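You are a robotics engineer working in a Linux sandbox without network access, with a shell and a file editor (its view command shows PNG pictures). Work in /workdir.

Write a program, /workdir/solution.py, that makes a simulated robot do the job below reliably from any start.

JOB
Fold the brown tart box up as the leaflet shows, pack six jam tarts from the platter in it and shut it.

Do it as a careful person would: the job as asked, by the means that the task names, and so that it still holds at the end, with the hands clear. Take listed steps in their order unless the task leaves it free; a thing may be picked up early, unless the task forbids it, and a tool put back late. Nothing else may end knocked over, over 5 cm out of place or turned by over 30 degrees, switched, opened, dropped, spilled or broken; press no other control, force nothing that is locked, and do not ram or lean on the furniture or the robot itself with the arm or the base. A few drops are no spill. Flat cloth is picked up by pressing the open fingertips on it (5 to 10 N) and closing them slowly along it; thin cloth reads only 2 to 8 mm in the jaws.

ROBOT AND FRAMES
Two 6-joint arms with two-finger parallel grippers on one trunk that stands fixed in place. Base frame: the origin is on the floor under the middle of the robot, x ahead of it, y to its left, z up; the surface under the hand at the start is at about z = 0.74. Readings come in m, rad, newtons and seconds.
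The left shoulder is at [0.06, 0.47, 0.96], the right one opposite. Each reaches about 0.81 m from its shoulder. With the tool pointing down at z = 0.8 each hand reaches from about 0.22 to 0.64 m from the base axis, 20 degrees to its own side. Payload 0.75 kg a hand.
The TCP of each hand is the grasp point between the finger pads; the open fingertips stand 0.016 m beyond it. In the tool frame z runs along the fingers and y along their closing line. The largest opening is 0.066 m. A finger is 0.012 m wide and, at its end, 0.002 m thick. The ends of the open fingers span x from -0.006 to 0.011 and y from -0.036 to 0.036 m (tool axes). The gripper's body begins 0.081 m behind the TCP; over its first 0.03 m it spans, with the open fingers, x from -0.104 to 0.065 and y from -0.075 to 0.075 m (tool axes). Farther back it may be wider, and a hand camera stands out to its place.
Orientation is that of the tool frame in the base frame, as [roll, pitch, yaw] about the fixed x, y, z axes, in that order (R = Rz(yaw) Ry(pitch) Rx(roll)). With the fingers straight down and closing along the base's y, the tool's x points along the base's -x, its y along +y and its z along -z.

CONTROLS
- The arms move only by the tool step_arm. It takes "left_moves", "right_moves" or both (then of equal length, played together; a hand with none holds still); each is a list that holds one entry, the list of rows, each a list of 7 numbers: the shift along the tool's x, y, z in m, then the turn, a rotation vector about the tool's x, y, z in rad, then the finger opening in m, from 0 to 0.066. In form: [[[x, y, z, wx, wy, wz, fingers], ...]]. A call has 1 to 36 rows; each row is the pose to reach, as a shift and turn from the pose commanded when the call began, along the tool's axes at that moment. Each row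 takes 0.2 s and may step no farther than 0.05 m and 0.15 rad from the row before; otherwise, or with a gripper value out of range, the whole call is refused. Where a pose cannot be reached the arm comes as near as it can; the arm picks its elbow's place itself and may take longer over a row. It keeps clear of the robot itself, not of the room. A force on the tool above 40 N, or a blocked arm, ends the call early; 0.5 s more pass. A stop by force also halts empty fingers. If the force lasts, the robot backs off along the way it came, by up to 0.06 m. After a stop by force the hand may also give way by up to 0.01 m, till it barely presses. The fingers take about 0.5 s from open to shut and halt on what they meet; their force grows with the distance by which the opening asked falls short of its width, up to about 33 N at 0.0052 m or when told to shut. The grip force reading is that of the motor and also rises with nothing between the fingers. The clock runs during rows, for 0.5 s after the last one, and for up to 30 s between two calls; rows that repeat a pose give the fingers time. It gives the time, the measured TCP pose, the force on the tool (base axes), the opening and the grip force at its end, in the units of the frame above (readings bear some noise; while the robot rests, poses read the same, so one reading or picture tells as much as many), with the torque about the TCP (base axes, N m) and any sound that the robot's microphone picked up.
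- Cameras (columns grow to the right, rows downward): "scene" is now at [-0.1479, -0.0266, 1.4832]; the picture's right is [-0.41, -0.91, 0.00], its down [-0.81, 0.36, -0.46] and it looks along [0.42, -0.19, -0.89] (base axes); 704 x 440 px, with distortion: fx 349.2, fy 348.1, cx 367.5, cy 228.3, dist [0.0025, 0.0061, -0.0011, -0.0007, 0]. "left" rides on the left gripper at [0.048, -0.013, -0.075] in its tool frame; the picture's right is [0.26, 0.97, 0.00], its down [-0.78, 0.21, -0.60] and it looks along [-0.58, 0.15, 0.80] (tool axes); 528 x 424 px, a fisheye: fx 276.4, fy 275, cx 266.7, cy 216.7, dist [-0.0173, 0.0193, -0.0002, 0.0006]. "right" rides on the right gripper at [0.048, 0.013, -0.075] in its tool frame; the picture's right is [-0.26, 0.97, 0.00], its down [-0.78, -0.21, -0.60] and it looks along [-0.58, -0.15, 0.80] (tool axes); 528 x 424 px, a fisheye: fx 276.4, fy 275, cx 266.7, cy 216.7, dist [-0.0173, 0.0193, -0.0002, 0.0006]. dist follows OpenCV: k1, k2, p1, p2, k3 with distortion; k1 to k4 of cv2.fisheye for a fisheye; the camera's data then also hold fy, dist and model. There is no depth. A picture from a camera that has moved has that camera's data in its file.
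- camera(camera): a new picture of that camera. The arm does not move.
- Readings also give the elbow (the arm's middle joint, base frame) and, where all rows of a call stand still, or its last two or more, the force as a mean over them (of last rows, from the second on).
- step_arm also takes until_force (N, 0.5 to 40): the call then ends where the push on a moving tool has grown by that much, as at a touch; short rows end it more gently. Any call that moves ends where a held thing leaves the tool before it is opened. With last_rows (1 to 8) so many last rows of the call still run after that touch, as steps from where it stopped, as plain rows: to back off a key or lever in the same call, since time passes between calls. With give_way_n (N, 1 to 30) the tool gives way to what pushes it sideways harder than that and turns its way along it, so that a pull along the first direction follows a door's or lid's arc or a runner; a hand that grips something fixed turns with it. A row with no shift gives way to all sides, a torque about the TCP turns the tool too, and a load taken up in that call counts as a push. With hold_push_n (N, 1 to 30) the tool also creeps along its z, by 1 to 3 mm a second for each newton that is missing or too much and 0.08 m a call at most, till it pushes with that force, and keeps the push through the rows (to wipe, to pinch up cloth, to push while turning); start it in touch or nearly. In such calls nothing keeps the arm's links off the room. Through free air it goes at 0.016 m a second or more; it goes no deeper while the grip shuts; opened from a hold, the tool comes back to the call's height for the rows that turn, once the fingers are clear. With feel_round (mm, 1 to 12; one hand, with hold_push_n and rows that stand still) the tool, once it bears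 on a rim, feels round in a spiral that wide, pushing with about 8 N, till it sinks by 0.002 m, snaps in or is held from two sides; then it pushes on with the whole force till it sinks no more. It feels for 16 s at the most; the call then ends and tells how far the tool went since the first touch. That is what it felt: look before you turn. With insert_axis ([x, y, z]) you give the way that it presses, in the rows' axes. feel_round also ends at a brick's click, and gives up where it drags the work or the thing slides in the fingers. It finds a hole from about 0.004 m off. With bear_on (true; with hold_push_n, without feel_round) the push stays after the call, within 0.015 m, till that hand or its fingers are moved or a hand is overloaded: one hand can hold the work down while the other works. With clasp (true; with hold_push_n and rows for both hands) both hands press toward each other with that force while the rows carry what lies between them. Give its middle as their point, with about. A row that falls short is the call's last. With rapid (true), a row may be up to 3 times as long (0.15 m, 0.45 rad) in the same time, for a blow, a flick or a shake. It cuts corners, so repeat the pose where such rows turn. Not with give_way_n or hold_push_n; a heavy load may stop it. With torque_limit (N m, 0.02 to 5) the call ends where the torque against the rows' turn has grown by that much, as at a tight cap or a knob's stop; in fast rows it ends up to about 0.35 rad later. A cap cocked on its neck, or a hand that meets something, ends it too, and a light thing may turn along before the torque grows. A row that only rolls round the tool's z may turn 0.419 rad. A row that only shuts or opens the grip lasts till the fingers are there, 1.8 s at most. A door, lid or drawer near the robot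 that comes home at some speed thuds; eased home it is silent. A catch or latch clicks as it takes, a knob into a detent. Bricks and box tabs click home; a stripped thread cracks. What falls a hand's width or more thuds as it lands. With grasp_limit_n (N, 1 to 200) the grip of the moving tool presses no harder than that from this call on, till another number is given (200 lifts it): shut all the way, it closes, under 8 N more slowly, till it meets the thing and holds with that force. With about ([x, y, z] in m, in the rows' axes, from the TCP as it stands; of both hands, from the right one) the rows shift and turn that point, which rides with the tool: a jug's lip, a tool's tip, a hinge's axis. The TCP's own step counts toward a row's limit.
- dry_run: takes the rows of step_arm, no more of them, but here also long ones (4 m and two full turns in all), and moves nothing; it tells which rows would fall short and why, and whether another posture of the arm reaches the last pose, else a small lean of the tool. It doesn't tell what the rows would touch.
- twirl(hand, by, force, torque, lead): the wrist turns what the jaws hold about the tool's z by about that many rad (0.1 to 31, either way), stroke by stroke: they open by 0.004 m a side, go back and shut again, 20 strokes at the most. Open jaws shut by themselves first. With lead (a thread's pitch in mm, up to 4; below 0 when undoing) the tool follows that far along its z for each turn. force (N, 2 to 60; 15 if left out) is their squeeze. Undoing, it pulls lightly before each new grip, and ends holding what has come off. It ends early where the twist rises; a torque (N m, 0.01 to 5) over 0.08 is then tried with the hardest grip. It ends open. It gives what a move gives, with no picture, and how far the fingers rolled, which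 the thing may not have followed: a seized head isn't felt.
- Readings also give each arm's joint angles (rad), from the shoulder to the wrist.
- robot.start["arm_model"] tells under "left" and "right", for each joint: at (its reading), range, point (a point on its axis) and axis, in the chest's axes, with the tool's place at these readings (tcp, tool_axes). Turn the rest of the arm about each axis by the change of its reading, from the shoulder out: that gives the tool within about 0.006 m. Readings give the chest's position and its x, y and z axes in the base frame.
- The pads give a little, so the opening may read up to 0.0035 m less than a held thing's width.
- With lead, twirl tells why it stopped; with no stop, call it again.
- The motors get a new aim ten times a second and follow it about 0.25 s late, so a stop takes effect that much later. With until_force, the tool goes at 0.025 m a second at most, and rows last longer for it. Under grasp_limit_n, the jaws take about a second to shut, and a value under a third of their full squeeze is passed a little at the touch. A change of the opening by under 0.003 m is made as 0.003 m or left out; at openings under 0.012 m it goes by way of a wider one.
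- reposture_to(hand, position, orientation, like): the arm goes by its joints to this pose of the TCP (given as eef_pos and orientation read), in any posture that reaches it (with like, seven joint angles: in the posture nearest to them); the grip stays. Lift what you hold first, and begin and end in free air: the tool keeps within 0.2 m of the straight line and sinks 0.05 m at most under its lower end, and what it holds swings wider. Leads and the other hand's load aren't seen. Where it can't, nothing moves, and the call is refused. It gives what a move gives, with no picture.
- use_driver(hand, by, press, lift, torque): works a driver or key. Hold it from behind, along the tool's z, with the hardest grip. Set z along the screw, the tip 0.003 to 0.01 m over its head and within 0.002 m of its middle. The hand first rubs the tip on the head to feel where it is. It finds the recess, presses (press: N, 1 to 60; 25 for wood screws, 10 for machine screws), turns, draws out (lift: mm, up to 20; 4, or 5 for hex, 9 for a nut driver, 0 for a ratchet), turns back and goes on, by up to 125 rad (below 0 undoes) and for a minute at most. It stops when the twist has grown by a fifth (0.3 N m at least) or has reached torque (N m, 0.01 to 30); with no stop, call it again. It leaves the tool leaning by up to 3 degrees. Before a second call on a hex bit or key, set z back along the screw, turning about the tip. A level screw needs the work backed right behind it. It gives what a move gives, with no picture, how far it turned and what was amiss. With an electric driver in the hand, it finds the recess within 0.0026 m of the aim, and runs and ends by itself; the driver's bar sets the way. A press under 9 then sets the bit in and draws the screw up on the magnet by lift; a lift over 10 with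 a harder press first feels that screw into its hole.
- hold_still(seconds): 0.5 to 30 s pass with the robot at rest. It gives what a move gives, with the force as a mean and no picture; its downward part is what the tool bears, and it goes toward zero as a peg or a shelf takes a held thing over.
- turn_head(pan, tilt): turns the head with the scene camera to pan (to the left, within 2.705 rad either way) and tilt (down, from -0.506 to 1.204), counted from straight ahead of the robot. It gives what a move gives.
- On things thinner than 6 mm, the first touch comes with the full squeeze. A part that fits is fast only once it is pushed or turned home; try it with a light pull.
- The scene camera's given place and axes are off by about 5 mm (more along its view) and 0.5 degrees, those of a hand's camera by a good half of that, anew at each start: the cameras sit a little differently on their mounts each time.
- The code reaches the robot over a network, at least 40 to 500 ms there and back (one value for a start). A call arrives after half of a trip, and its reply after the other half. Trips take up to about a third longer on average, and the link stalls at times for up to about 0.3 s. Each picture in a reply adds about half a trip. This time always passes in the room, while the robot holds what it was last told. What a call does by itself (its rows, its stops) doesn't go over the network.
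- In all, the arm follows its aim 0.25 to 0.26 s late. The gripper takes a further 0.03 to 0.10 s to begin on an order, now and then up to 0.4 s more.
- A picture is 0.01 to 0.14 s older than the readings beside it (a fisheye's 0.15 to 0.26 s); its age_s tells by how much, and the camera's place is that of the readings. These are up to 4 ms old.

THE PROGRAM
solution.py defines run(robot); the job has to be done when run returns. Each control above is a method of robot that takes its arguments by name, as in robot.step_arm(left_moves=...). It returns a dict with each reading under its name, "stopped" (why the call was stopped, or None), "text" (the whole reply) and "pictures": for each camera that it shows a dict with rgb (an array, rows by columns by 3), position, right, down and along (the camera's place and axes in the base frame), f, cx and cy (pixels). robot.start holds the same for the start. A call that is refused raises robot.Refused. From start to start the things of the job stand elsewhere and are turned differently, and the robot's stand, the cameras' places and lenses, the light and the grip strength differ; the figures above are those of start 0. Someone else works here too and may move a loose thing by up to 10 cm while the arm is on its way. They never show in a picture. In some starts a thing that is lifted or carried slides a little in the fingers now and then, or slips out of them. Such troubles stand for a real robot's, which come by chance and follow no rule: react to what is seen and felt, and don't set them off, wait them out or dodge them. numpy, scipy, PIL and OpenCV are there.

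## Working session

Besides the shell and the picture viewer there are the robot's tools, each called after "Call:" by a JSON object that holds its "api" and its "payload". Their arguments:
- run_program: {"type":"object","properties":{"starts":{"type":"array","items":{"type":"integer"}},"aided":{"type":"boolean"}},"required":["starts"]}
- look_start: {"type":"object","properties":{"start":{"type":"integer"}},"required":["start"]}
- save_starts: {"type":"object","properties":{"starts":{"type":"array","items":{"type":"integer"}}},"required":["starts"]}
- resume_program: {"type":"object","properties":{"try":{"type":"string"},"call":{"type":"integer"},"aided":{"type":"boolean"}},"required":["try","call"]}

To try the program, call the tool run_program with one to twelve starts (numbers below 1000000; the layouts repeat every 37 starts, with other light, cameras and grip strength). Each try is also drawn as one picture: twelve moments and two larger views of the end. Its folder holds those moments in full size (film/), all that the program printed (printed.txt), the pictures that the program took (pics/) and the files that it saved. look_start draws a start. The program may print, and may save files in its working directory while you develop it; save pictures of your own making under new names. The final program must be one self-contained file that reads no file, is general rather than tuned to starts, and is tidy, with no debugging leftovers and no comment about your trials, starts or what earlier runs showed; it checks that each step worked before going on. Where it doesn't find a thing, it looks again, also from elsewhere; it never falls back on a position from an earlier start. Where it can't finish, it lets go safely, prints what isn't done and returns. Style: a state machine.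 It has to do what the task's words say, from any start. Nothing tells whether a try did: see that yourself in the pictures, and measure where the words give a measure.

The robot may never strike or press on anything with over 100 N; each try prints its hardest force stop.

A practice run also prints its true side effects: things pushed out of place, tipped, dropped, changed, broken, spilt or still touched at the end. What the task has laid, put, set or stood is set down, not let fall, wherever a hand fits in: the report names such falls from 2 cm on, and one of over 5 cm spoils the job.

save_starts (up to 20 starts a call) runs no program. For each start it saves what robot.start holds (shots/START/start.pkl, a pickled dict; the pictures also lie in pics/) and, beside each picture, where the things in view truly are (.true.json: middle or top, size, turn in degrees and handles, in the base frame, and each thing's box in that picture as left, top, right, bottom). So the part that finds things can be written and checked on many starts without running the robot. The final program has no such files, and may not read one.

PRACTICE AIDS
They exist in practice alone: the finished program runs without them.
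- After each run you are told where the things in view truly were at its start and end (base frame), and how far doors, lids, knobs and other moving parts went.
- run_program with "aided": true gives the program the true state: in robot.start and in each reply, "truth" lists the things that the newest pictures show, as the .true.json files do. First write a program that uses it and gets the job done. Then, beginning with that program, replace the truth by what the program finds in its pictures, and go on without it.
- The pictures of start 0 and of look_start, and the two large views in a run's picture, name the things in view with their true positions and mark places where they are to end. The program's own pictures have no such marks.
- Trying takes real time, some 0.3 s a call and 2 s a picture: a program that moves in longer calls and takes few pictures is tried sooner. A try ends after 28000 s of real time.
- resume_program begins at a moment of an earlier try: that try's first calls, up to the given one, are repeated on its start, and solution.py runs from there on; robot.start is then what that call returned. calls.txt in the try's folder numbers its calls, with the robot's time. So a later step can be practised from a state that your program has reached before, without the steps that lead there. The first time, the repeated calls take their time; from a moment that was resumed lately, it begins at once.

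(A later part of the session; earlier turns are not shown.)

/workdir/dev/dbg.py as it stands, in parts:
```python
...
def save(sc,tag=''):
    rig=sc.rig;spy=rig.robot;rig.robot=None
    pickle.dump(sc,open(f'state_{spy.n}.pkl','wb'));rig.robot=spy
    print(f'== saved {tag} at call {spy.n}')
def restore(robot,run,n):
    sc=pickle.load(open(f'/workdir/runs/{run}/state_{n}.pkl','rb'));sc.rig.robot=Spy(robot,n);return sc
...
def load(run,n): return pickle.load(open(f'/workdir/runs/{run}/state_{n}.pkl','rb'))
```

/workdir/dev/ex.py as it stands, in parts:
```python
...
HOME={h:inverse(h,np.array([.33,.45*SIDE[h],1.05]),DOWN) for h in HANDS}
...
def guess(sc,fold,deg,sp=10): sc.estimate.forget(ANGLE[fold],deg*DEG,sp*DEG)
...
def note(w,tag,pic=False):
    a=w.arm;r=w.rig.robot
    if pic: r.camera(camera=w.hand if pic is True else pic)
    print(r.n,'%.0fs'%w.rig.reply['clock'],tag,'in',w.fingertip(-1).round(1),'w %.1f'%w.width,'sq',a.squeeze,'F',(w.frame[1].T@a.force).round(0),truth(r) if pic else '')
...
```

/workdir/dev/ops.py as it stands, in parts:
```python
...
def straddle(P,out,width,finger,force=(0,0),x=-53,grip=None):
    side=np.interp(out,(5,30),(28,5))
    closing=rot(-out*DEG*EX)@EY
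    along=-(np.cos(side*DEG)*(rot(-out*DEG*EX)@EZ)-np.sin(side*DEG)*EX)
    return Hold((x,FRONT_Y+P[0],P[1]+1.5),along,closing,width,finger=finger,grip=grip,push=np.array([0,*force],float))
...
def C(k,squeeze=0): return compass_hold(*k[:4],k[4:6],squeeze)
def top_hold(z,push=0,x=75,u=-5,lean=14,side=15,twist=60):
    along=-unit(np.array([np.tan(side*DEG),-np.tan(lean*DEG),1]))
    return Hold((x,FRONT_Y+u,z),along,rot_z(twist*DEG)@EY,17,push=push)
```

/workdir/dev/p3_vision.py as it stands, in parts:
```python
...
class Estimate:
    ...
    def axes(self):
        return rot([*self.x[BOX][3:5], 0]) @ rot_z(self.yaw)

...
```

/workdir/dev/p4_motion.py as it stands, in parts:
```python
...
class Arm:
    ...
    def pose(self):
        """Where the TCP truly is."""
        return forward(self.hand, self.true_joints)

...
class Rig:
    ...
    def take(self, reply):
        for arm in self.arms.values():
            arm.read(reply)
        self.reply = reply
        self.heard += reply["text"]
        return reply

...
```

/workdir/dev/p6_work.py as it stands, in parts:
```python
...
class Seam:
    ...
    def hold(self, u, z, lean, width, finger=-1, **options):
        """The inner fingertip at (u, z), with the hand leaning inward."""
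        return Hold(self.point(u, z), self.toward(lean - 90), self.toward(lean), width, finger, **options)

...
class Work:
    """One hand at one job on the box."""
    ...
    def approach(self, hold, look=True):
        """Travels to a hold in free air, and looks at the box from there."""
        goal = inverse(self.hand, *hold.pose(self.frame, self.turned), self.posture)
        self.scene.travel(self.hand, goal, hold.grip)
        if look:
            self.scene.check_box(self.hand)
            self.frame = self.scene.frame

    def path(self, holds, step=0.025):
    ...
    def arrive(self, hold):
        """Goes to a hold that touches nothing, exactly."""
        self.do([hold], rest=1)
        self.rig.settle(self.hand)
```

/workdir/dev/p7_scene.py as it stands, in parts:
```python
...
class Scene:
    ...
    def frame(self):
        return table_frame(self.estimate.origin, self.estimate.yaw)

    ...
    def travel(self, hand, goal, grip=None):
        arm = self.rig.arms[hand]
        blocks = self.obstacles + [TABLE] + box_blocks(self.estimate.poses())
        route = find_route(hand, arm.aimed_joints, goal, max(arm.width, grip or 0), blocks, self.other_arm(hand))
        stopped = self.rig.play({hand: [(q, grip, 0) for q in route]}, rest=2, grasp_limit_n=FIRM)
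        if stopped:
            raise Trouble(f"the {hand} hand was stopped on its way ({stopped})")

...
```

View /tmp/m.png

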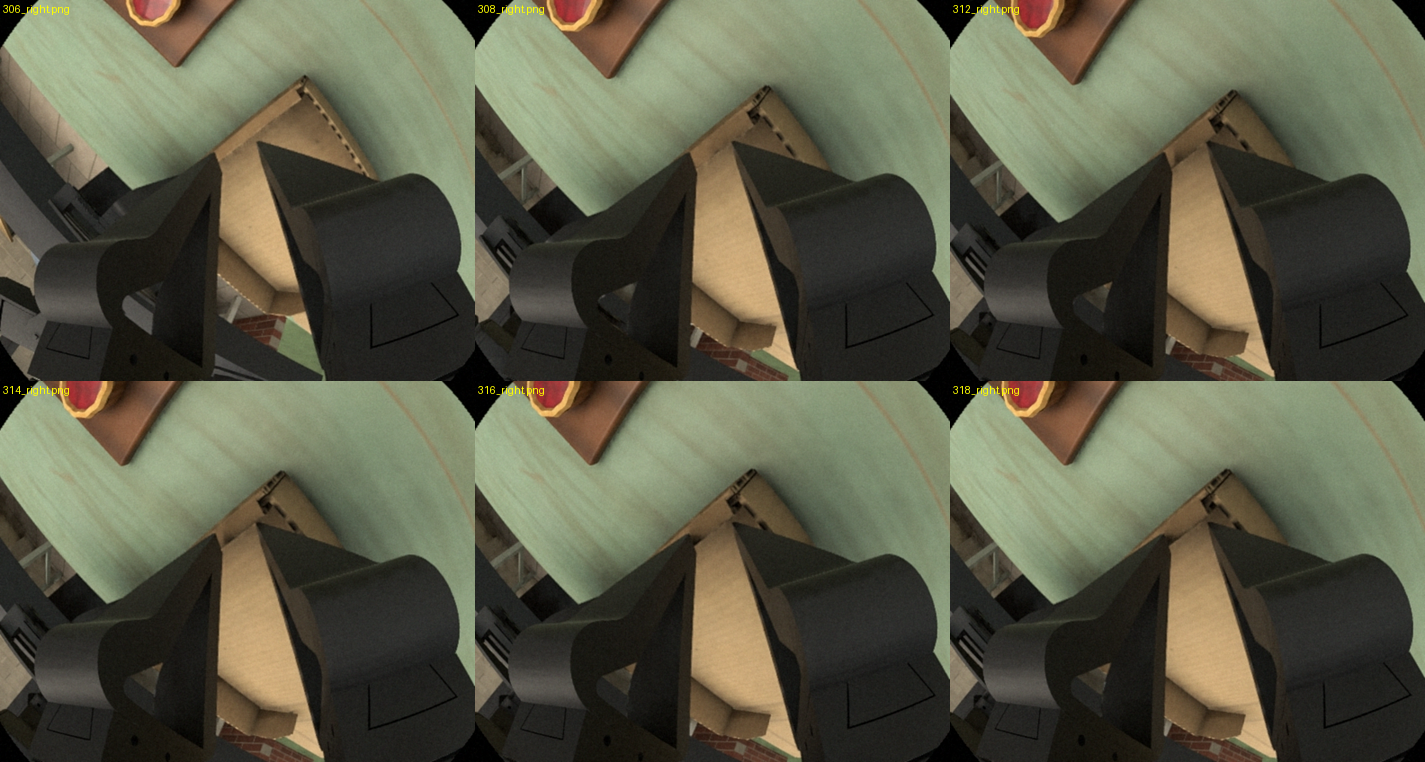

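```bash
cd /workdir; cat > solution.py <<'E'
import sys;sys.path.insert(0,'/workdir/dev')
from ops import *
def run(robot):
    sc=restore(robot,'077_start3',268);r=sc.rig.robot;e=sc.estimate
    k=(1.5,11,0,9.8,0,5)
    w=Work(sc,'left',[C(k)])
    R=Work.__new__(Work);R.scene,R.rig,R.hand,R.arm,R.frame=sc,sc.rig,'right',sc.rig.arms['right'],sc.frame
    R.turned=1 if (R.arm.pose[1][:,1]@R.frame[1]@top_hold(45).axes[:,1])>0 else -1
    for wd in (13,18,24):
        w.do([C((1.5,11,0,wd,0,0))]*3,rest=2);note(w,'open %d'%wd,'right')
    R.do([top_hold(45,42,u=-3)]*3,rest=2);note(R,'push',True)
    R.do([top_hold(45,50,u=-3)]*3,rest=2);note(R,'push',True)
    sc.rig.take(r.hold_still(seconds=4));note(R,'wait',True)
    w.do([C((1.5,11,0,wd,0,0)) for wd in (20,16,13,10)]+[C(k,1)]*3,8,rest=2);note(w,'close','right');save(sc)
E
```

```text
(no output)
```

Call:
{"api": "resume_program", "payload": {"try": "077_start3", "call": 268, "aided": true}}

```text
start 3: the program crashed; ended at 414 s after 0 calls; force stops 0; side effects: tart box front is still touched; tart box roll is still touched; tart box inner is still touched; picture: runs/078_start3/film.png
truly, at the start (base frame, m): brown tart box middle [0.439, -0.214, 0.742], turned 173.0 degrees; jam tart middle [0.573, 0.11, 0.761], turned 18.0 degrees; brown tart box inside top [0.438, -0.215, 0.743], turned 173.0 degrees; jam tart middle [0.577, 0.196, 0.761], turned 42.0 degrees; jam tart middle [0.566, 0.018, 0.761], turned 32.0 degrees; jam tart middle [0.491, 0.204, 0.761], turned 78.0 degrees; jam tart middle [0.486, 0.11, 0.761], turned 1.0 degrees; jam tart middle [0.483, 0.027, 0.761], turned 43.0 degrees; brown tart box front wall middle [0.454, -0.091, 0.742], turned to -0.1 degrees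 (shut 90.0, open 0.0); brown tart box right front ear middle [0.338, -0.074, 0.742], turned to 0.0 degrees (shut 90.0, open 0.0); brown tart box wall top middle [0.458, -0.067, 0.742], turned to -0.0 degrees (shut 90.0, open 0.0); brown tart box right side middle [0.321, -0.198, 0.742], turned to 0.0 degrees (shut 90.0, open 0.0); brown tart box inner wall middle [0.461, -0.042, 0.742], turned to -0.0 degrees (shut 90.0, open 0.0); brown tart box left front ear middle [0.572, -0.104, 0.742], turned to 0.0 degrees (shut 90.0, open 0.0); brown tart box left side middle [0.556, -0.229, 0.742], turned to 0.0 degrees (shut 90.0, open 0.0); platter middle [0.529, 0.111, 0.745], turned -3.0 degrees
truly, at the end (base frame, m): brown tart box middle [0.402, -0.19, 0.742], turned 176.0 degrees; jam tart middle [0.574, 0.112, 0.761], turned 18.0 degrees; brown tart box inside top [0.402, -0.192, 0.743], turned 176.0 degrees; jam tart middle [0.579, 0.198, 0.761], turned 41.0 degrees; jam tart middle [0.566, 0.021, 0.761], turned 31.0 degrees; jam tart middle [0.492, 0.207, 0.761], turned 77.0 degrees; jam tart middle [0.487, 0.114, 0.761], turned 1.0 degrees; jam tart middle [0.483, 0.03, 0.761], turned 43.0 degrees; brown tart box right front ear middle [0.34, -0.087, 0.763], turned to 89.9 degrees (shut 90.0, open 0.0); brown tart box left front ear middle [0.48, -0.097, 0.764], turned to 89.9 degrees (shut 90.0, open 0.0); brown tart box inner wall middle [0.409, -0.095, 0.766], turned to 117.0 degrees (shut 90.0, open 0.0); brown tart box front wall middle [0.41, -0.089, 0.763], turned to 90.4 degrees (shut 90.0, open 0.0); brown tart box wall top middle [0.41, -0.092, 0.786], turned to 62.6 degrees (shut 90.0, open 0.0); brown tart box left side middle [0.499, -0.197,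 0.763], turned to 87.8 degrees (shut 90.0, open 0.0); brown tart box right side middle [0.306, -0.183, 0.763], turned to 89.6 degrees (shut 90.0, open 0.0); brown tart box left back ear middle [0.469, -0.303, 0.764], turned to 68.2 degrees (shut 90.0, open 0.0)
truly, parts that move: brown tart box front wall turns from 90 (shut) to 0 (open) degrees: -0.1 at the start, -0.1 to 90.7 on the way, 90.4 at the end; brown tart box right front ear turns from 90 (shut) to 0 (open) degrees: 0 at the start, 0 to 90 on the way, 89.9 at the end; brown tart box wall top turns from 90 (shut) to 0 (open) degrees: -0 at the start, -0 to 62.6 on the way, 62.6 at the end; brown tart box right side turns from 90 (shut) to 0 (open) degrees: 0 at the start, 0 to 89.9 on the way, 89.6 at the end; brown tart box inner wall turns from 90 (shut) to 0 (open) degrees: -0 at the start, -0 to 121.7 on the way, 117 at the end; brown tart box left front ear turns from 90 (shut) to 0 (open) degrees: 0 at the start, 0 to 89.9 on the way, 89.9 at the end; brown tart box left side turns from 90 (shut) to 0 (open) degrees: 0 at the start, 0 to 87.8 on the way, 87.8 at the end; brown tart box back wall turns from 90 (shut) to 0 (open) degrees: 0 at the start, -0.3 to 0 on the way, -0.1 at the end
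Traceback (most recent call last):
  File "solution.py", line 6, in run
    w=Work(sc,'left',[C(k)])
  File "/workdir/dev/p6_work.py", line 103, in __init__
    raise Trouble(f"the {hand} hand can't work where the box stands")
lib.Trouble: the left hand can't work where the box stands
```

```bash
cd /workdir; cat >> dev/ex.py <<'E'
def attach(sc,hand,hold):
    R=Work.__new__(Work);R.scene,R.rig,R.hand,R.arm,R.frame=sc,sc.rig,hand,sc.rig.arms[hand],sc.frame
    R.turned=1 if (R.arm.pose[1][:,1]@R.frame[1]@hold.axes[:,1])>0 else -1
    R.posture=R.arm.aimed_joints
    return R
E
cat > solution.py <<'E'
import sys;sys.path.insert(0,'/workdir/dev')
from ops import *
def run(robot):
    sc=restore(robot,'077_start3',268);r=sc.rig.robot;e=sc.estimate
    k=(1.5,11,0,9.8,0,5)
    w=attach(sc,'left',C(k));R=attach(sc,'right',top_hold(45))
    for wd in (13,18,24):
        w.do([C((1.5,11,0,wd,0,0))]*3,rest=2);note(w,'open %d'%wd,'right')
    R.do([top_hold(45,42,u=-3)]*3,rest=2);note(R,'push',True)
    R.do([top_hold(45,50,u=-3)]*3,rest=2);note(R,'push',True)
    sc.rig.take(r.hold_still(seconds=4));note(R,'wait',True)
    w.do([C((1.5,11,0,wd,0,0)) for wd in (20,16,13,10)]+[C(k,1)]*3,8,rest=2);note(w,'close','right');save(sc)
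E
```

```text
(no output)
```

Call:
{"api": "resume_program", "payload": {"try": "077_start3", "call": 268, "aided": true}}

```text
start 3: the program ran to its end; ended at 431 s after 14 calls; force stops 0; side effects: tart box front is still touched; tart box roll is still touched; tart box inner is still touched; picture: runs/079_start3/film.png
truly, at the start (base frame, m): brown tart box middle [0.439, -0.214, 0.742], turned 173.0 degrees; jam tart middle [0.573, 0.11, 0.761], turned 18.0 degrees; brown tart box inside top [0.438, -0.215, 0.743], turned 173.0 degrees; jam tart middle [0.577, 0.196, 0.761], turned 42.0 degrees; jam tart middle [0.566, 0.018, 0.761], turned 32.0 degrees; jam tart middle [0.491, 0.204, 0.761], turned 78.0 degrees; jam tart middle [0.486, 0.11, 0.761], turned 1.0 degrees; jam tart middle [0.483, 0.027, 0.761], turned 43.0 degrees; brown tart box front wall middle [0.454, -0.091, 0.742], turned to -0.1 degrees (shut 90.0, open 0.0); brown tart box right front ear middle [0.338, -0.074, 0.742], turned to 0.0 degrees (shut 90.0, open 0.0); brown tart box wall top middle [0.458, -0.067, 0.742], turned to -0.0 degrees (shut 90.0, open 0.0); brown tart box right side middle [0.321, -0.198, 0.742], turned to 0.0 degrees (shut 90.0, open 0.0); brown tart box inner wall middle [0.461, -0.042, 0.742], turned to -0.0 degrees (shut 90.0, open 0.0); brown tart box left front ear middle [0.572, -0.104, 0.742], turned to 0.0 degrees (shut 90.0, open 0.0); brown tart box left side middle [0.556, -0.229, 0.742], turned to 0.0 degrees (shut 90.0, open 0.0); platter middle [0.529, 0.111, 0.745], turned -3.0 degrees
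truly, at the end (base frame, m): brown tart box middle [0.399, -0.187, 0.742], turned 174.0 degrees; jam tart middle [0.574, 0.112, 0.761], turned 18.0 degrees; brown tart box inside top [0.399, -0.188, 0.743], turned 174.0 degrees; jam tart middle [0.579, 0.198, 0.761], turned 41.0 degrees; jam tart middle [0.566, 0.021, 0.761], turned 31.0 degrees; jam tart middle [0.492, 0.207, 0.761], turned 77.0 degrees; jam tart middle [0.487, 0.114, 0.761], turned 1.0 degrees; jam tart middle [0.483, 0.03, 0.761], turned 43.0 degrees; brown tart box right front ear middle [0.34, -0.081, 0.763], turned to 89.5 degrees (shut 90.0, open 0.0); brown tart box left front ear middle [0.479, -0.096, 0.763], turned to 89.5 degrees (shut 90.0, open 0.0); brown tart box inner wall middle [0.409, -0.098, 0.765], turned to 72.2 degrees (shut 90.0, open 0.0); brown tart box front wall middle [0.41, -0.085, 0.763], turned to 88.4 degrees (shut 90.0, open 0.0); brown tart box wall top middle [0.41, -0.088, 0.785], turned to 89.2 degrees (shut 90.0, open 0.0); brown tart box left side middle [0.496, -0.197, 0.763], turned to 89.0 degrees (shut 90.0, open 0.0); brown tart box right side middle [0.303, -0.176, 0.763], turned to 89.0 degrees (shut 90.0, open 0.0); brown tart box left back ear middle [0.462, -0.301, 0.763], turned to 68.2 degrees (shut 90.0, open 0.0)
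truly, parts that move: brown tart box front wall turns from 90 (shut) to 0 (open) degrees: -0.1 at the start, -0.1 to 90.4 on the way, 88.4 at the end; brown tart box right front ear turns from 90 (shut) to 0 (open) degrees: 0 at the start, 0 to 89.9 on the way, 89.5 at the end; brown tart box wall top turns from 90 (shut) to 0 (open) degrees: -0 at the start, -0 to 89.3 on the way, 89.2 at the end; brown tart box right side turns from 90 (shut) to 0 (open) degrees: 0 at the start, 0 to 89.6 on the way, 89 at the end; brown tart box inner wall turns from 90 (shut) to 0 (open) degrees: -0 at the start, -0 to 117.1 on the way, 72.2 at the end; brown tart box left front ear turns from 90 (shut) to 0 (open) degrees: 0 at the start, 0 to 89.9 on the way, 89.5 at the end; brown tart box left side turns from 90 (shut) to 0 (open) degrees: 0 at the start, 0 to 89 on the way, 89 at the end; brown tart box left back ear turns from 90 (shut) to 0 (open) degrees: 68.2 at the start, 68.2 to 68.2 on the way, 68.2 at the end
270 415s open 13 in [-54.1  90.7   8.8] w 13.0 sq 0.5 F [-3.  6.  1.] near front ear=89.6 far front ear=89.6 inner=105.8 front=90.0 top=69.3 far side=88.1 near side=88.1 far back ear=68.2 box=[0.402, -0.19] -4.0 tilt 0
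272 417s open 18 in [-53.5  86.1   7.9] w 18.0 sq 1.0 F [-3.  8.  1.] near front ear=89.6 far front ear=89.6 inner=99.0 front=89.9 top=69.7 far side=88.1 near side=88.1 far back ear=68.2 box=[0.402, -0.19] -4.0 tilt 0
274 419s open 24 in [-53.7  80.    7.9] w 24.3 sq 0.1 F [-3.  7.  1.] near front ear=89.6 far front ear=89.6 inner=90.9 front=89.8 top=69.9 far side=88.1 near side=88.1 far back ear=68.2 box=[0.402, -0.19] -4.0 tilt 0
276 421s push in [86.4 88.9 42.1] w 18.0 sq 3.1 F [-4. -5. 24.] near front ear=89.5 far front ear=89.5 inner=86.2 front=89.7 top=74.4 far side=88.4 near side=88.4 far back ear=68.2 box=[0.402, -0.19] -4.0 tilt 0
278 423s push in [86.2 89.1 40.8] w 18.0 sq 4.6 F [-4. -4. 27.] near front ear=89.5 far front ear=89.5 inner=74.8 front=88.9 top=87.0 far side=88.9 near side=88.9 far back ear=68.2 box=[0.402, -0.19] -4.0 tilt 0
280 428s wait in [86.2 89.4 40.6] w 18.0 sq 3.7 F [-3. -4. 27.] near front ear=89.5 far front ear=89.5 inner=72.0 front=88.4 top=89.3 far side=89.0 near side=89.0 far back ear=68.2 box=[0.402, -0.19] -4.0 tilt 0
282 431s close in [-54.7  85.8   7.9] w 23.2 sq 5.8 F [  5. -10.   0.] near front ear=89.5 far front ear=89.5 inner=72.2 front=88.4 top=89.2 far side=89.0 near side=89.0 far back ear=68.2 box=[0.399, -0.187] -6.0 tilt 0
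== saved  at call 282
```

```bash
cd /workdir; cat > solution.py <<'E'
import sys;sys.path.insert(0,'/workdir/dev')
from ops import *
def run(robot):
    sc=restore(robot,'079_start3',282);r=sc.rig.robot;e=sc.estimate
    k=(1.5,11,0,9.8,0,0)
    w=attach(sc,'left',C(k));R=attach(sc,'right',top_hold(45))
    R.do([top_hold(45,25,u=-3),top_hold(50,0,u=-3),top_hold(57,0,u=-3)],rest=2);note(R,'relax',True)
    w.do([C(k,1)]*5,8,rest=2);note(w,'close','right');save(sc)
    w.do([C(k,1)]*3,rest=2);note(w,'firm','right')
    w.do([C(k,1)]*3,6,rest=2);note(w,'light','right')
    for p in (0,20,35,45):
        R.do([top_hold(45,p,u=-3)]*3,rest=2);note(R,'push',True)
    w.do([C(k,1)]*3,rest=2);note(w,'firm','right');save(sc)
    R.do([top_hold(45,25,u=-3),top_hold(50,0,u=-3),top_hold(110,0,u=-3)],rest=2);note(R,'up',True)
    w.do([straddle((-14,12),0,22,-1)]*3,rest=2);note(w,'open',True);save(sc)
E
```

```text
(no output)
```

Call:
{"api": "resume_program", "payload": {"try": "079_start3", "call": 282, "aided": true}}

```text
start 3: the program ran to its end; ended at 455 s after 22 calls; force stops 0; side effects: none; picture: runs/080_start3/film.png
truly, at the start (base frame, m): brown tart box middle [0.439, -0.214, 0.742], turned 173.0 degrees; jam tart middle [0.573, 0.11, 0.761], turned 18.0 degrees; brown tart box inside top [0.438, -0.215, 0.743], turned 173.0 degrees; jam tart middle [0.577, 0.196, 0.761], turned 42.0 degrees; jam tart middle [0.566, 0.018, 0.761], turned 32.0 degrees; jam tart middle [0.491, 0.204, 0.761], turned 78.0 degrees; jam tart middle [0.486, 0.11, 0.761], turned 1.0 degrees; jam tart middle [0.483, 0.027, 0.761], turned 43.0 degrees; brown tart box front wall middle [0.454, -0.091, 0.742], turned to -0.1 degrees (shut 90.0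, open 0.0); brown tart box right front ear middle [0.338, -0.074, 0.742], turned to 0.0 degrees (shut 90.0, open 0.0); brown tart box wall top middle [0.458, -0.067, 0.742], turned to -0.0 degrees (shut 90.0, open 0.0); brown tart box right side middle [0.321, -0.198, 0.742], turned to 0.0 degrees (shut 90.0, open 0.0); brown tart box inner wall middle [0.461, -0.042, 0.742], turned to -0.0 degrees (shut 90.0, open 0.0); brown tart box left front ear middle [0.572, -0.104, 0.742], turned to 0.0 degrees (shut 90.0, open 0.0); brown tart box left side middle [0.556, -0.229, 0.742], turned to 0.0 degrees (shut 90.0, open 0.0); platter middle [0.529, 0.111, 0.745], turned -3.0 degrees
truly, at the end (base frame, m): brown tart box middle [0.402, -0.189, 0.742], turned 175.0 degrees; jam tart middle [0.574, 0.112, 0.761], turned 18.0 degrees; brown tart box inside top [0.402, -0.191, 0.743], turned 175.0 degrees; jam tart middle [0.579, 0.198, 0.761], turned 41.0 degrees; jam tart middle [0.566, 0.021, 0.761], turned 31.0 degrees; jam tart middle [0.492, 0.207, 0.761], turned 77.0 degrees; jam tart middle [0.487, 0.114, 0.761], turned 1.0 degrees; jam tart middle [0.483, 0.03, 0.761], turned 43.0 degrees; brown tart box right front ear middle [0.342, -0.084, 0.764], turned to 89.5 degrees (shut 90.0, open 0.0); brown tart box inner wall middle [0.411, -0.095, 0.765], turned to 104.2 degrees (shut 90.0, open 0.0); brown tart box front wall middle [0.412, -0.088, 0.763], turned to 89.6 degrees (shut 90.0, open 0.0); brown tart box wall top middle [0.411, -0.091, 0.785], turned to 74.5 degrees (shut 90.0, open 0.0); brown tart box right side middle [0.305, -0.18, 0.763], turned to 88.3 degrees (shut 90.0, open 0.0); brown tart box left front ear middle [0.481, -0.098, 0.764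], turned to 89.5 degrees (shut 90.0, open 0.0); brown tart box left side middle [0.499, -0.198, 0.763], turned to 88.3 degrees (shut 90.0, open 0.0); brown tart box right back ear middle [0.316, -0.291, 0.764], turned to 61.8 degrees (shut 90.0, open 0.0)
truly, parts that move: brown tart box front wall turns from 90 (shut) to 0 (open) degrees: -0.1 at the start, -0.1 to 90.4 on the way, 89.6 at the end; brown tart box right front ear turns from 90 (shut) to 0 (open) degrees: 0 at the start, 0 to 89.9 on the way, 89.5 at the end; brown tart box wall top turns from 90 (shut) to 0 (open) degrees: -0 at the start, -0 to 89.3 on the way, 74.5 at the end; brown tart box right side turns from 90 (shut) to 0 (open) degrees: 0 at the start, 0 to 89.6 on the way, 88.3 at the end; brown tart box inner wall turns from 90 (shut) to 0 (open) degrees: -0 at the start, -0 to 117.1 on the way, 104.2 at the end; brown tart box left front ear turns from 90 (shut) to 0 (open) degrees: 0 at the start, 0 to 89.9 on the way, 89.5 at the end; brown tart box left side turns from 90 (shut) to 0 (open) degrees: 0 at the start, 0 to 89 on the way, 88.3 at the end; brown tart box left back ear turns from 90 (shut) to 0 (open) degrees: 68.2 at the start, 68.2 to 68.2 on the way, 68.2 at the end
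284 433s relax in [85.5 91.5 56.2] w 16.8 sq 0.1 F [ 1.  0. -2.] near front ear=89.7 far front ear=89.7 inner=99.7 front=89.1 top=72.3 far side=87.9 near side=87.9 far back ear=68.2 box=[0.399, -0.187] -6.0 tilt 0
286 436s close in [-53.5  96.1   8.2] w 8.5 sq 16.7 F [ 2. -5. -2.] near front ear=89.6 far front ear=89.6 front=90.0 inner=110.4 top=69.7 far side=88.1 near side=88.1 far back ear=68.2 box=[0.401, -0.19] -6.0 tilt 0
== saved  at call 286
288 438s firm in [-53.3  96.1   8.5] w 8.5 sq 15.9 F [ 3. -7. -2.] near front ear=89.6 far front ear=89.6 front=90.0 inner=110.5 top=69.5 far side=88.1 near side=88.1 far back ear=68.2 box=[0.401, -0.19] -6.0 tilt 0
290 440s light in [-53.6  96.1   8.9] w 8.5 sq 16.6 F [ 3. -7. -2.] near front ear=89.6 far front ear=89.6 front=90.0 inner=110.6 top=69.5 near side=88.1 far side=88.1 far back ear=68.2 box=[0.401, -0.19] -6.0 tilt 0
292 442s push in [85.1 93.6 48.8] w 16.8 sq 0.1 F [-1. -2.  6.] near front ear=89.6 far front ear=89.6 front=90.0 inner=110.5 top=69.5 far side=88.1 near side=88.1 far back ear=68.2 box=[0.401, -0.19] -5.0 tilt 0
294 444s push in [85.2 93.8 48.8] w 16.0 sq 0.1 F [-3. -2. 16.] near front ear=89.6 far front ear=89.6 front=90.0 inner=110.4 top=69.7 far side=88.1 near side=88.1 far back ear=68.2 box=[0.401, -0.19] -5.0 tilt 0
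296 446s push in [85.4 93.8 49. ] w 15.8 sq 0.0 F [-4. -3. 22.] near front ear=89.6 far front ear=89.6 front=90.0 inner=109.5 top=70.6 far side=88.2 near side=88.2 far back ear=68.2 box=[0.401, -0.19] -5.0 tilt 1
298 448s push in [85.5 93.8 48.8] w 15.5 sq 0.0 F [-1. -0. 29.] near front ear=89.6 far front ear=89.6 front=89.9 inner=107.3 top=73.0 far side=88.3 near side=88.3 far back ear=68.2 box=[0.401, -0.189] -5.0 tilt 1
300 450s firm in [-53.2  96.5   9.4] w 8.8 sq 16.6 F [ 2. -4. -3.] near front ear=89.6 far front ear=89.6 front=89.9 inner=105.0 top=75.4 far side=88.4 near side=88.4 far back ear=68.2 box=[0.402, -0.189] -5.0 tilt 1
== saved  at call 300
302 452s up in [ 85.4  94.1 111.2] w 16.8 sq 0.0 F [-0. -0. -2.] near front ear=89.6 front=89.8 inner=104.5 top=75.8 far front ear=89.6 near side=88.5 far side=88.5 near back ear=61.8 box=[0.402, -0.189] -5.0 tilt 1
304 454s open in [-53.   90.6  10.2] w 21.7 sq 0.1 F [ 0. -2. -1.] near front ear=89.5 inner=104.2 front=89.6 top=74.5 near side=88.3 far front ear=89.5 far side=88.3 near back ear=61.8 box=[0.402, -0.189] -5.0 tilt 0
== saved  at call 304
```

```bash
cd /workdir; cat > solution.py <<'E'
import sys;sys.path.insert(0,'/workdir/dev')
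from ops import *
def run(robot):
    sc=restore(robot,'080_start3',304);r=sc.rig.robot;e=sc.estimate
    k=(1.5,11,0,9.8,0,0)
    w=attach(sc,'left',C(k))
    w.do([straddle((-14,100),0,22,-1)],rest=2);note(w,'free',True)
    for n,a in (('front',90),('top',75),('inner',104)): guess(sc,n,a,2)
    sc.travel('left',HOME['left'],OPEN)
    def H(z,p=0): return top_hold(z,p,x=10,u=-4,lean=6,side=0,twist=90)
    R=Work(sc,'right',[H(110),H(45)])
    R.approach(H(110));R.arrive(H(56));note(R,'above',True)
    for p in (0,20,35,45,52):
        R.do([H(45,p)]*3,rest=2);note(R,'push',True);print(sc.rig.reply['text'][-300:] if p==52 else '')
    sc.rig.take(r.hold_still(seconds=4));note(R,'wait',True)
    R.do([H(45,25),H(50),H(110)],rest=2);note(R,'up',True)
    sc.rig.take(r.hold_still(seconds=20));note(R,'wait',True);save(sc)
E
```

```text
(no output)
```

Call:
{"api": "resume_program", "payload": {"try": "080_start3", "call": 304, "aided": true}}

```text
start 3: the program ran to its end; ended at 505 s after 23 calls; force stops 0; side effects: none; picture: runs/081_start3/film.png
truly, at the start (base frame, m): brown tart box middle [0.439, -0.214, 0.742], turned 173.0 degrees; jam tart middle [0.573, 0.11, 0.761], turned 18.0 degrees; brown tart box inside top [0.438, -0.215, 0.743], turned 173.0 degrees; jam tart middle [0.577, 0.196, 0.761], turned 42.0 degrees; jam tart middle [0.566, 0.018, 0.761], turned 32.0 degrees; jam tart middle [0.491, 0.204, 0.761], turned 78.0 degrees; jam tart middle [0.486, 0.11, 0.761], turned 1.0 degrees; jam tart middle [0.483, 0.027, 0.761], turned 43.0 degrees; brown tart box front wall middle [0.454, -0.091, 0.742], turned to -0.1 degrees (shut 90.0, open 0.0); brown tart box right front ear middle [0.338, -0.074, 0.742],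 turned to 0.0 degrees (shut 90.0, open 0.0); brown tart box wall top middle [0.458, -0.067, 0.742], turned to -0.0 degrees (shut 90.0, open 0.0); brown tart box right side middle [0.321, -0.198, 0.742], turned to 0.0 degrees (shut 90.0, open 0.0); brown tart box inner wall middle [0.461, -0.042, 0.742], turned to -0.0 degrees (shut 90.0, open 0.0); brown tart box left front ear middle [0.572, -0.104, 0.742], turned to 0.0 degrees (shut 90.0, open 0.0); brown tart box left side middle [0.556, -0.229, 0.742], turned to 0.0 degrees (shut 90.0, open 0.0); platter middle [0.529, 0.111, 0.745], turned -3.0 degrees
truly, at the end (base frame, m): brown tart box middle [0.402, -0.188, 0.742], turned 175.0 degrees; jam tart middle [0.574, 0.112, 0.761], turned 18.0 degrees; brown tart box inside top [0.402, -0.19, 0.743], turned 175.0 degrees; jam tart middle [0.579, 0.198, 0.761], turned 41.0 degrees; jam tart middle [0.566, 0.021, 0.761], turned 31.0 degrees; jam tart middle [0.492, 0.207, 0.761], turned 77.0 degrees; jam tart middle [0.487, 0.114, 0.761], turned 1.0 degrees; jam tart middle [0.483, 0.03, 0.761], turned 43.0 degrees; brown tart box wall top middle [0.412, -0.09, 0.785], turned to 89.9 degrees (shut 90.0, open 0.0); brown tart box inner wall middle [0.411, -0.094, 0.763], turned to 89.2 degrees (shut 90.0, open 0.0); brown tart box front wall middle [0.412, -0.087, 0.763], turned to 89.3 degrees (shut 90.0, open 0.0); brown tart box right front ear middle [0.342, -0.084, 0.763], turned to 89.5 degrees (shut 90.0, open 0.0); brown tart box left side middle [0.499, -0.198, 0.763], turned to 89.3 degrees (shut 90.0, open 0.0); brown tart box right side middle [0.306, -0.179, 0.763], turned to 89.3 degrees (shut 90.0, open 0.0); brown tart box left back ear middle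 [0.466, -0.302, 0.763], turned to 68.2 degrees (shut 90.0, open 0.0); brown tart box right back ear middle [0.317, -0.29, 0.763], turned to 61.8 degrees (shut 90.0, open 0.0)
truly, parts that move: brown tart box front wall turns from 90 (shut) to 0 (open) degrees: -0.1 at the start, -0.1 to 90 on the way, 89.3 at the end; brown tart box right front ear turns from 90 (shut) to 0 (open) degrees: 0 at the start, 0 to 90 on the way, 89.5 at the end; brown tart box wall top turns from 90 (shut) to 0 (open) degrees: -0 at the start, -0 to 91.4 on the way, 89.9 at the end; brown tart box right side turns from 90 (shut) to 0 (open) degrees: 0 at the start, 0 to 89.3 on the way, 89.3 at the end; brown tart box inner wall turns from 90 (shut) to 0 (open) degrees: -0 at the start, -0 to 110.6 on the way, 89.2 at the end; brown tart box left front ear turns from 90 (shut) to 0 (open) degrees: 0 at the start, 0 to 89.7 on the way, 89.5 at the end; brown tart box left side turns from 90 (shut) to 0 (open) degrees: 0 at the start, 0 to 89.3 on the way, 89.3 at the end; brown tart box left back ear turns from 90 (shut) to 0 (open) degrees: 68.2 at the start, 68.2 to 68.2 on the way, 68.2 at the end
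de': 88.6, 'near front ear': 90.0, 'near back ear': 61.8} | top=74.5 inner=104.2 front=89.6 near front ear=89.5 far side=88.3 near side=88.3 far back ear=68.2 near back ear=61.8 box=[0.402, -0.189] -5.0 tilt 0
311 466s above in [18.7 97.  56. ] w 16.8 sq 0.0 F [0. 0. 1.] top=74.5 inner=104.2 front=89.6 near front ear=89.5 far side=88.3 near side=88.3 far back ear=68.2 near back ear=61.8 box=[0.402, -0.189] -5.0 tilt 0
313 468s push in [19.2 97.4 48.4] w 17.0 sq 1.0 F [-1. -2.  8.] top=75.4 inner=103.3 front=89.5 near front ear=89.5 far side=88.4 near side=88.3 far back ear=68.2 near back ear=61.8 box=[0.402, -0.189] -5.0 tilt 0

   ! 314 step_arm ['heard: click, click']
315 470s push in [19.1 97.1 48.2] w 16.8 sq 0.1 F [-2. -4. 14.] top=80.9 inner=98.0 front=89.4 near front ear=89.5 far side=88.6 near side=88.6 far back ear=68.2 near back ear=61.8 box=[0.402, -0.189] -5.0 tilt 0

317 472s push in [19.4 97.2 48.1] w 17.0 sq 1.2 F [ 0. -1. 24.] top=81.7 inner=97.3 front=89.4 near front ear=89.5 far side=88.6 near side=88.6 far back ear=68.2 near back ear=61.8 box=[0.402, -0.188] -5.0 tilt 0

319 474s push in [19.3 97.1 47.9] w 17.0 sq 0.1 F [ 0. -1. 25.] top=83.7 inner=95.7 front=89.4 near front ear=89.5 far side=88.7 near side=88.7 far back ear=68.2 near back ear=61.8 box=[0.402, -0.188] -5.0 tilt 0

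321 476s push in [19.  96.4 46.8] w 16.8 sq 0.1 F [-2. -3. 29.] top=90.4 inner=90.2 front=89.8 near front ear=89.9 far side=89.1 near side=89.1 far back ear=68.2 near back ear=61.8 box=[0.402, -0.188] -5.0 tilt 0
 [0.785, 0.717, 0.0, 1.363, 0.04, 1.004, 2.452]
right_elbow: [0.2309, -0.299, 1.1467]
right joints allow a turn about the tool's z of: [0.524, -5.411]
chest position: [-0.0005, 0.0002, 0.96]
chest axes: [[1.0, 0.0, 0.0004], [0.0, 1.0, -0.0001], [-0.0004, 0.0001, 1.0]]
head pan, tilt: [-0.171, 0.923]
323 482s wait in [19.  96.2 46.6] w 16.8 sq 0.1 F [-2. -3. 29.] top=91.4 inner=89.2 front=90.0 near front ear=90.0 far side=89.3 near side=89.3 far back ear=68.2 near back ear=61.8 box=[0.402, -0.188] -5.0 tilt 0
325 484s up in [ 20.   97.9 111.3] w 16.8 sq 0.0 F [ 0.  0. -2.] top=89.9 inner=89.2 front=89.3 near front ear=89.5 far side=89.3 near side=89.3 far back ear=68.2 near back ear=61.8 box=[0.402, -0.188] -5.0 tilt 0
327 505s wait in [ 21.7  99.9 117. ] w 16.8 sq 0.0 F [ 0.  0. -1.] top=89.9 inner=89.2 front=89.3 near front ear=89.5 far side=89.3 near side=89.3 far back ear=68.2 near back ear=61.8 box=[0.402, -0.188] -5.0 tilt 0
== saved  at call 327
```

```bash
cd /workdir
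python - <<'E'
import json,glob
seen={}
for f in glob.glob('/workdir/shots/*/pics/*.true.json'):
    for t in json.load(open(f))['things']:
        seen.setdefault(t['name'],t)
for k,t in seen.items():
    if any(w in k for w in('lid','back wall','inside')) or 'tart' not in k: print(t)
print(list(seen))
E
```

```text
{'name': 'brown tart box inside', 'top': [0.438, -0.215, 0.743], 'size': [0.166, 0.166], 'yaw': 173.0}
{'name': 'platter', 'centre': [0.529, 0.111, 0.745], 'size': [0.17, 0.27, 0.01], 'yaw': -3.0, 'tilt': 0, 'foot_top_z': [0.74, 0.75], 'box': [253, 191, 339, 238]}
{'name': 'brown tart box back wall', 'centre': [0.426, -0.235, 0.741], 'moves': 'turns', 'axis': [-1.0, 0.06, 0.0], 'pivot': [0.427, -0.213, 0.741], 'now': -0.0, 'shut_open': [90.0, 0.0], 'box': [410, 145, 437, 204]}
['brown tart box', 'jam tart', 'brown tart box inside', 'brown tart box front wall', 'brown tart box right front ear', 'brown tart box wall top', 'brown tart box right side', 'brown tart box inner wall', 'brown tart box left front ear', 'brown tart box left side', 'platter', 'brown tart box right back ear', 'brown tart box back wall']
```

```bash
cd /workdir; ls pics | head -30; ls runs/081_start3/film
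```

```text
00_431s.png
01_431s.png
02_454s.png
03_454s.png
04_454s.png
05_454s.png
06_481s.png
07_481s.png
08_481s.png
09_481s.png
10_505s.png
11_505s.png
```

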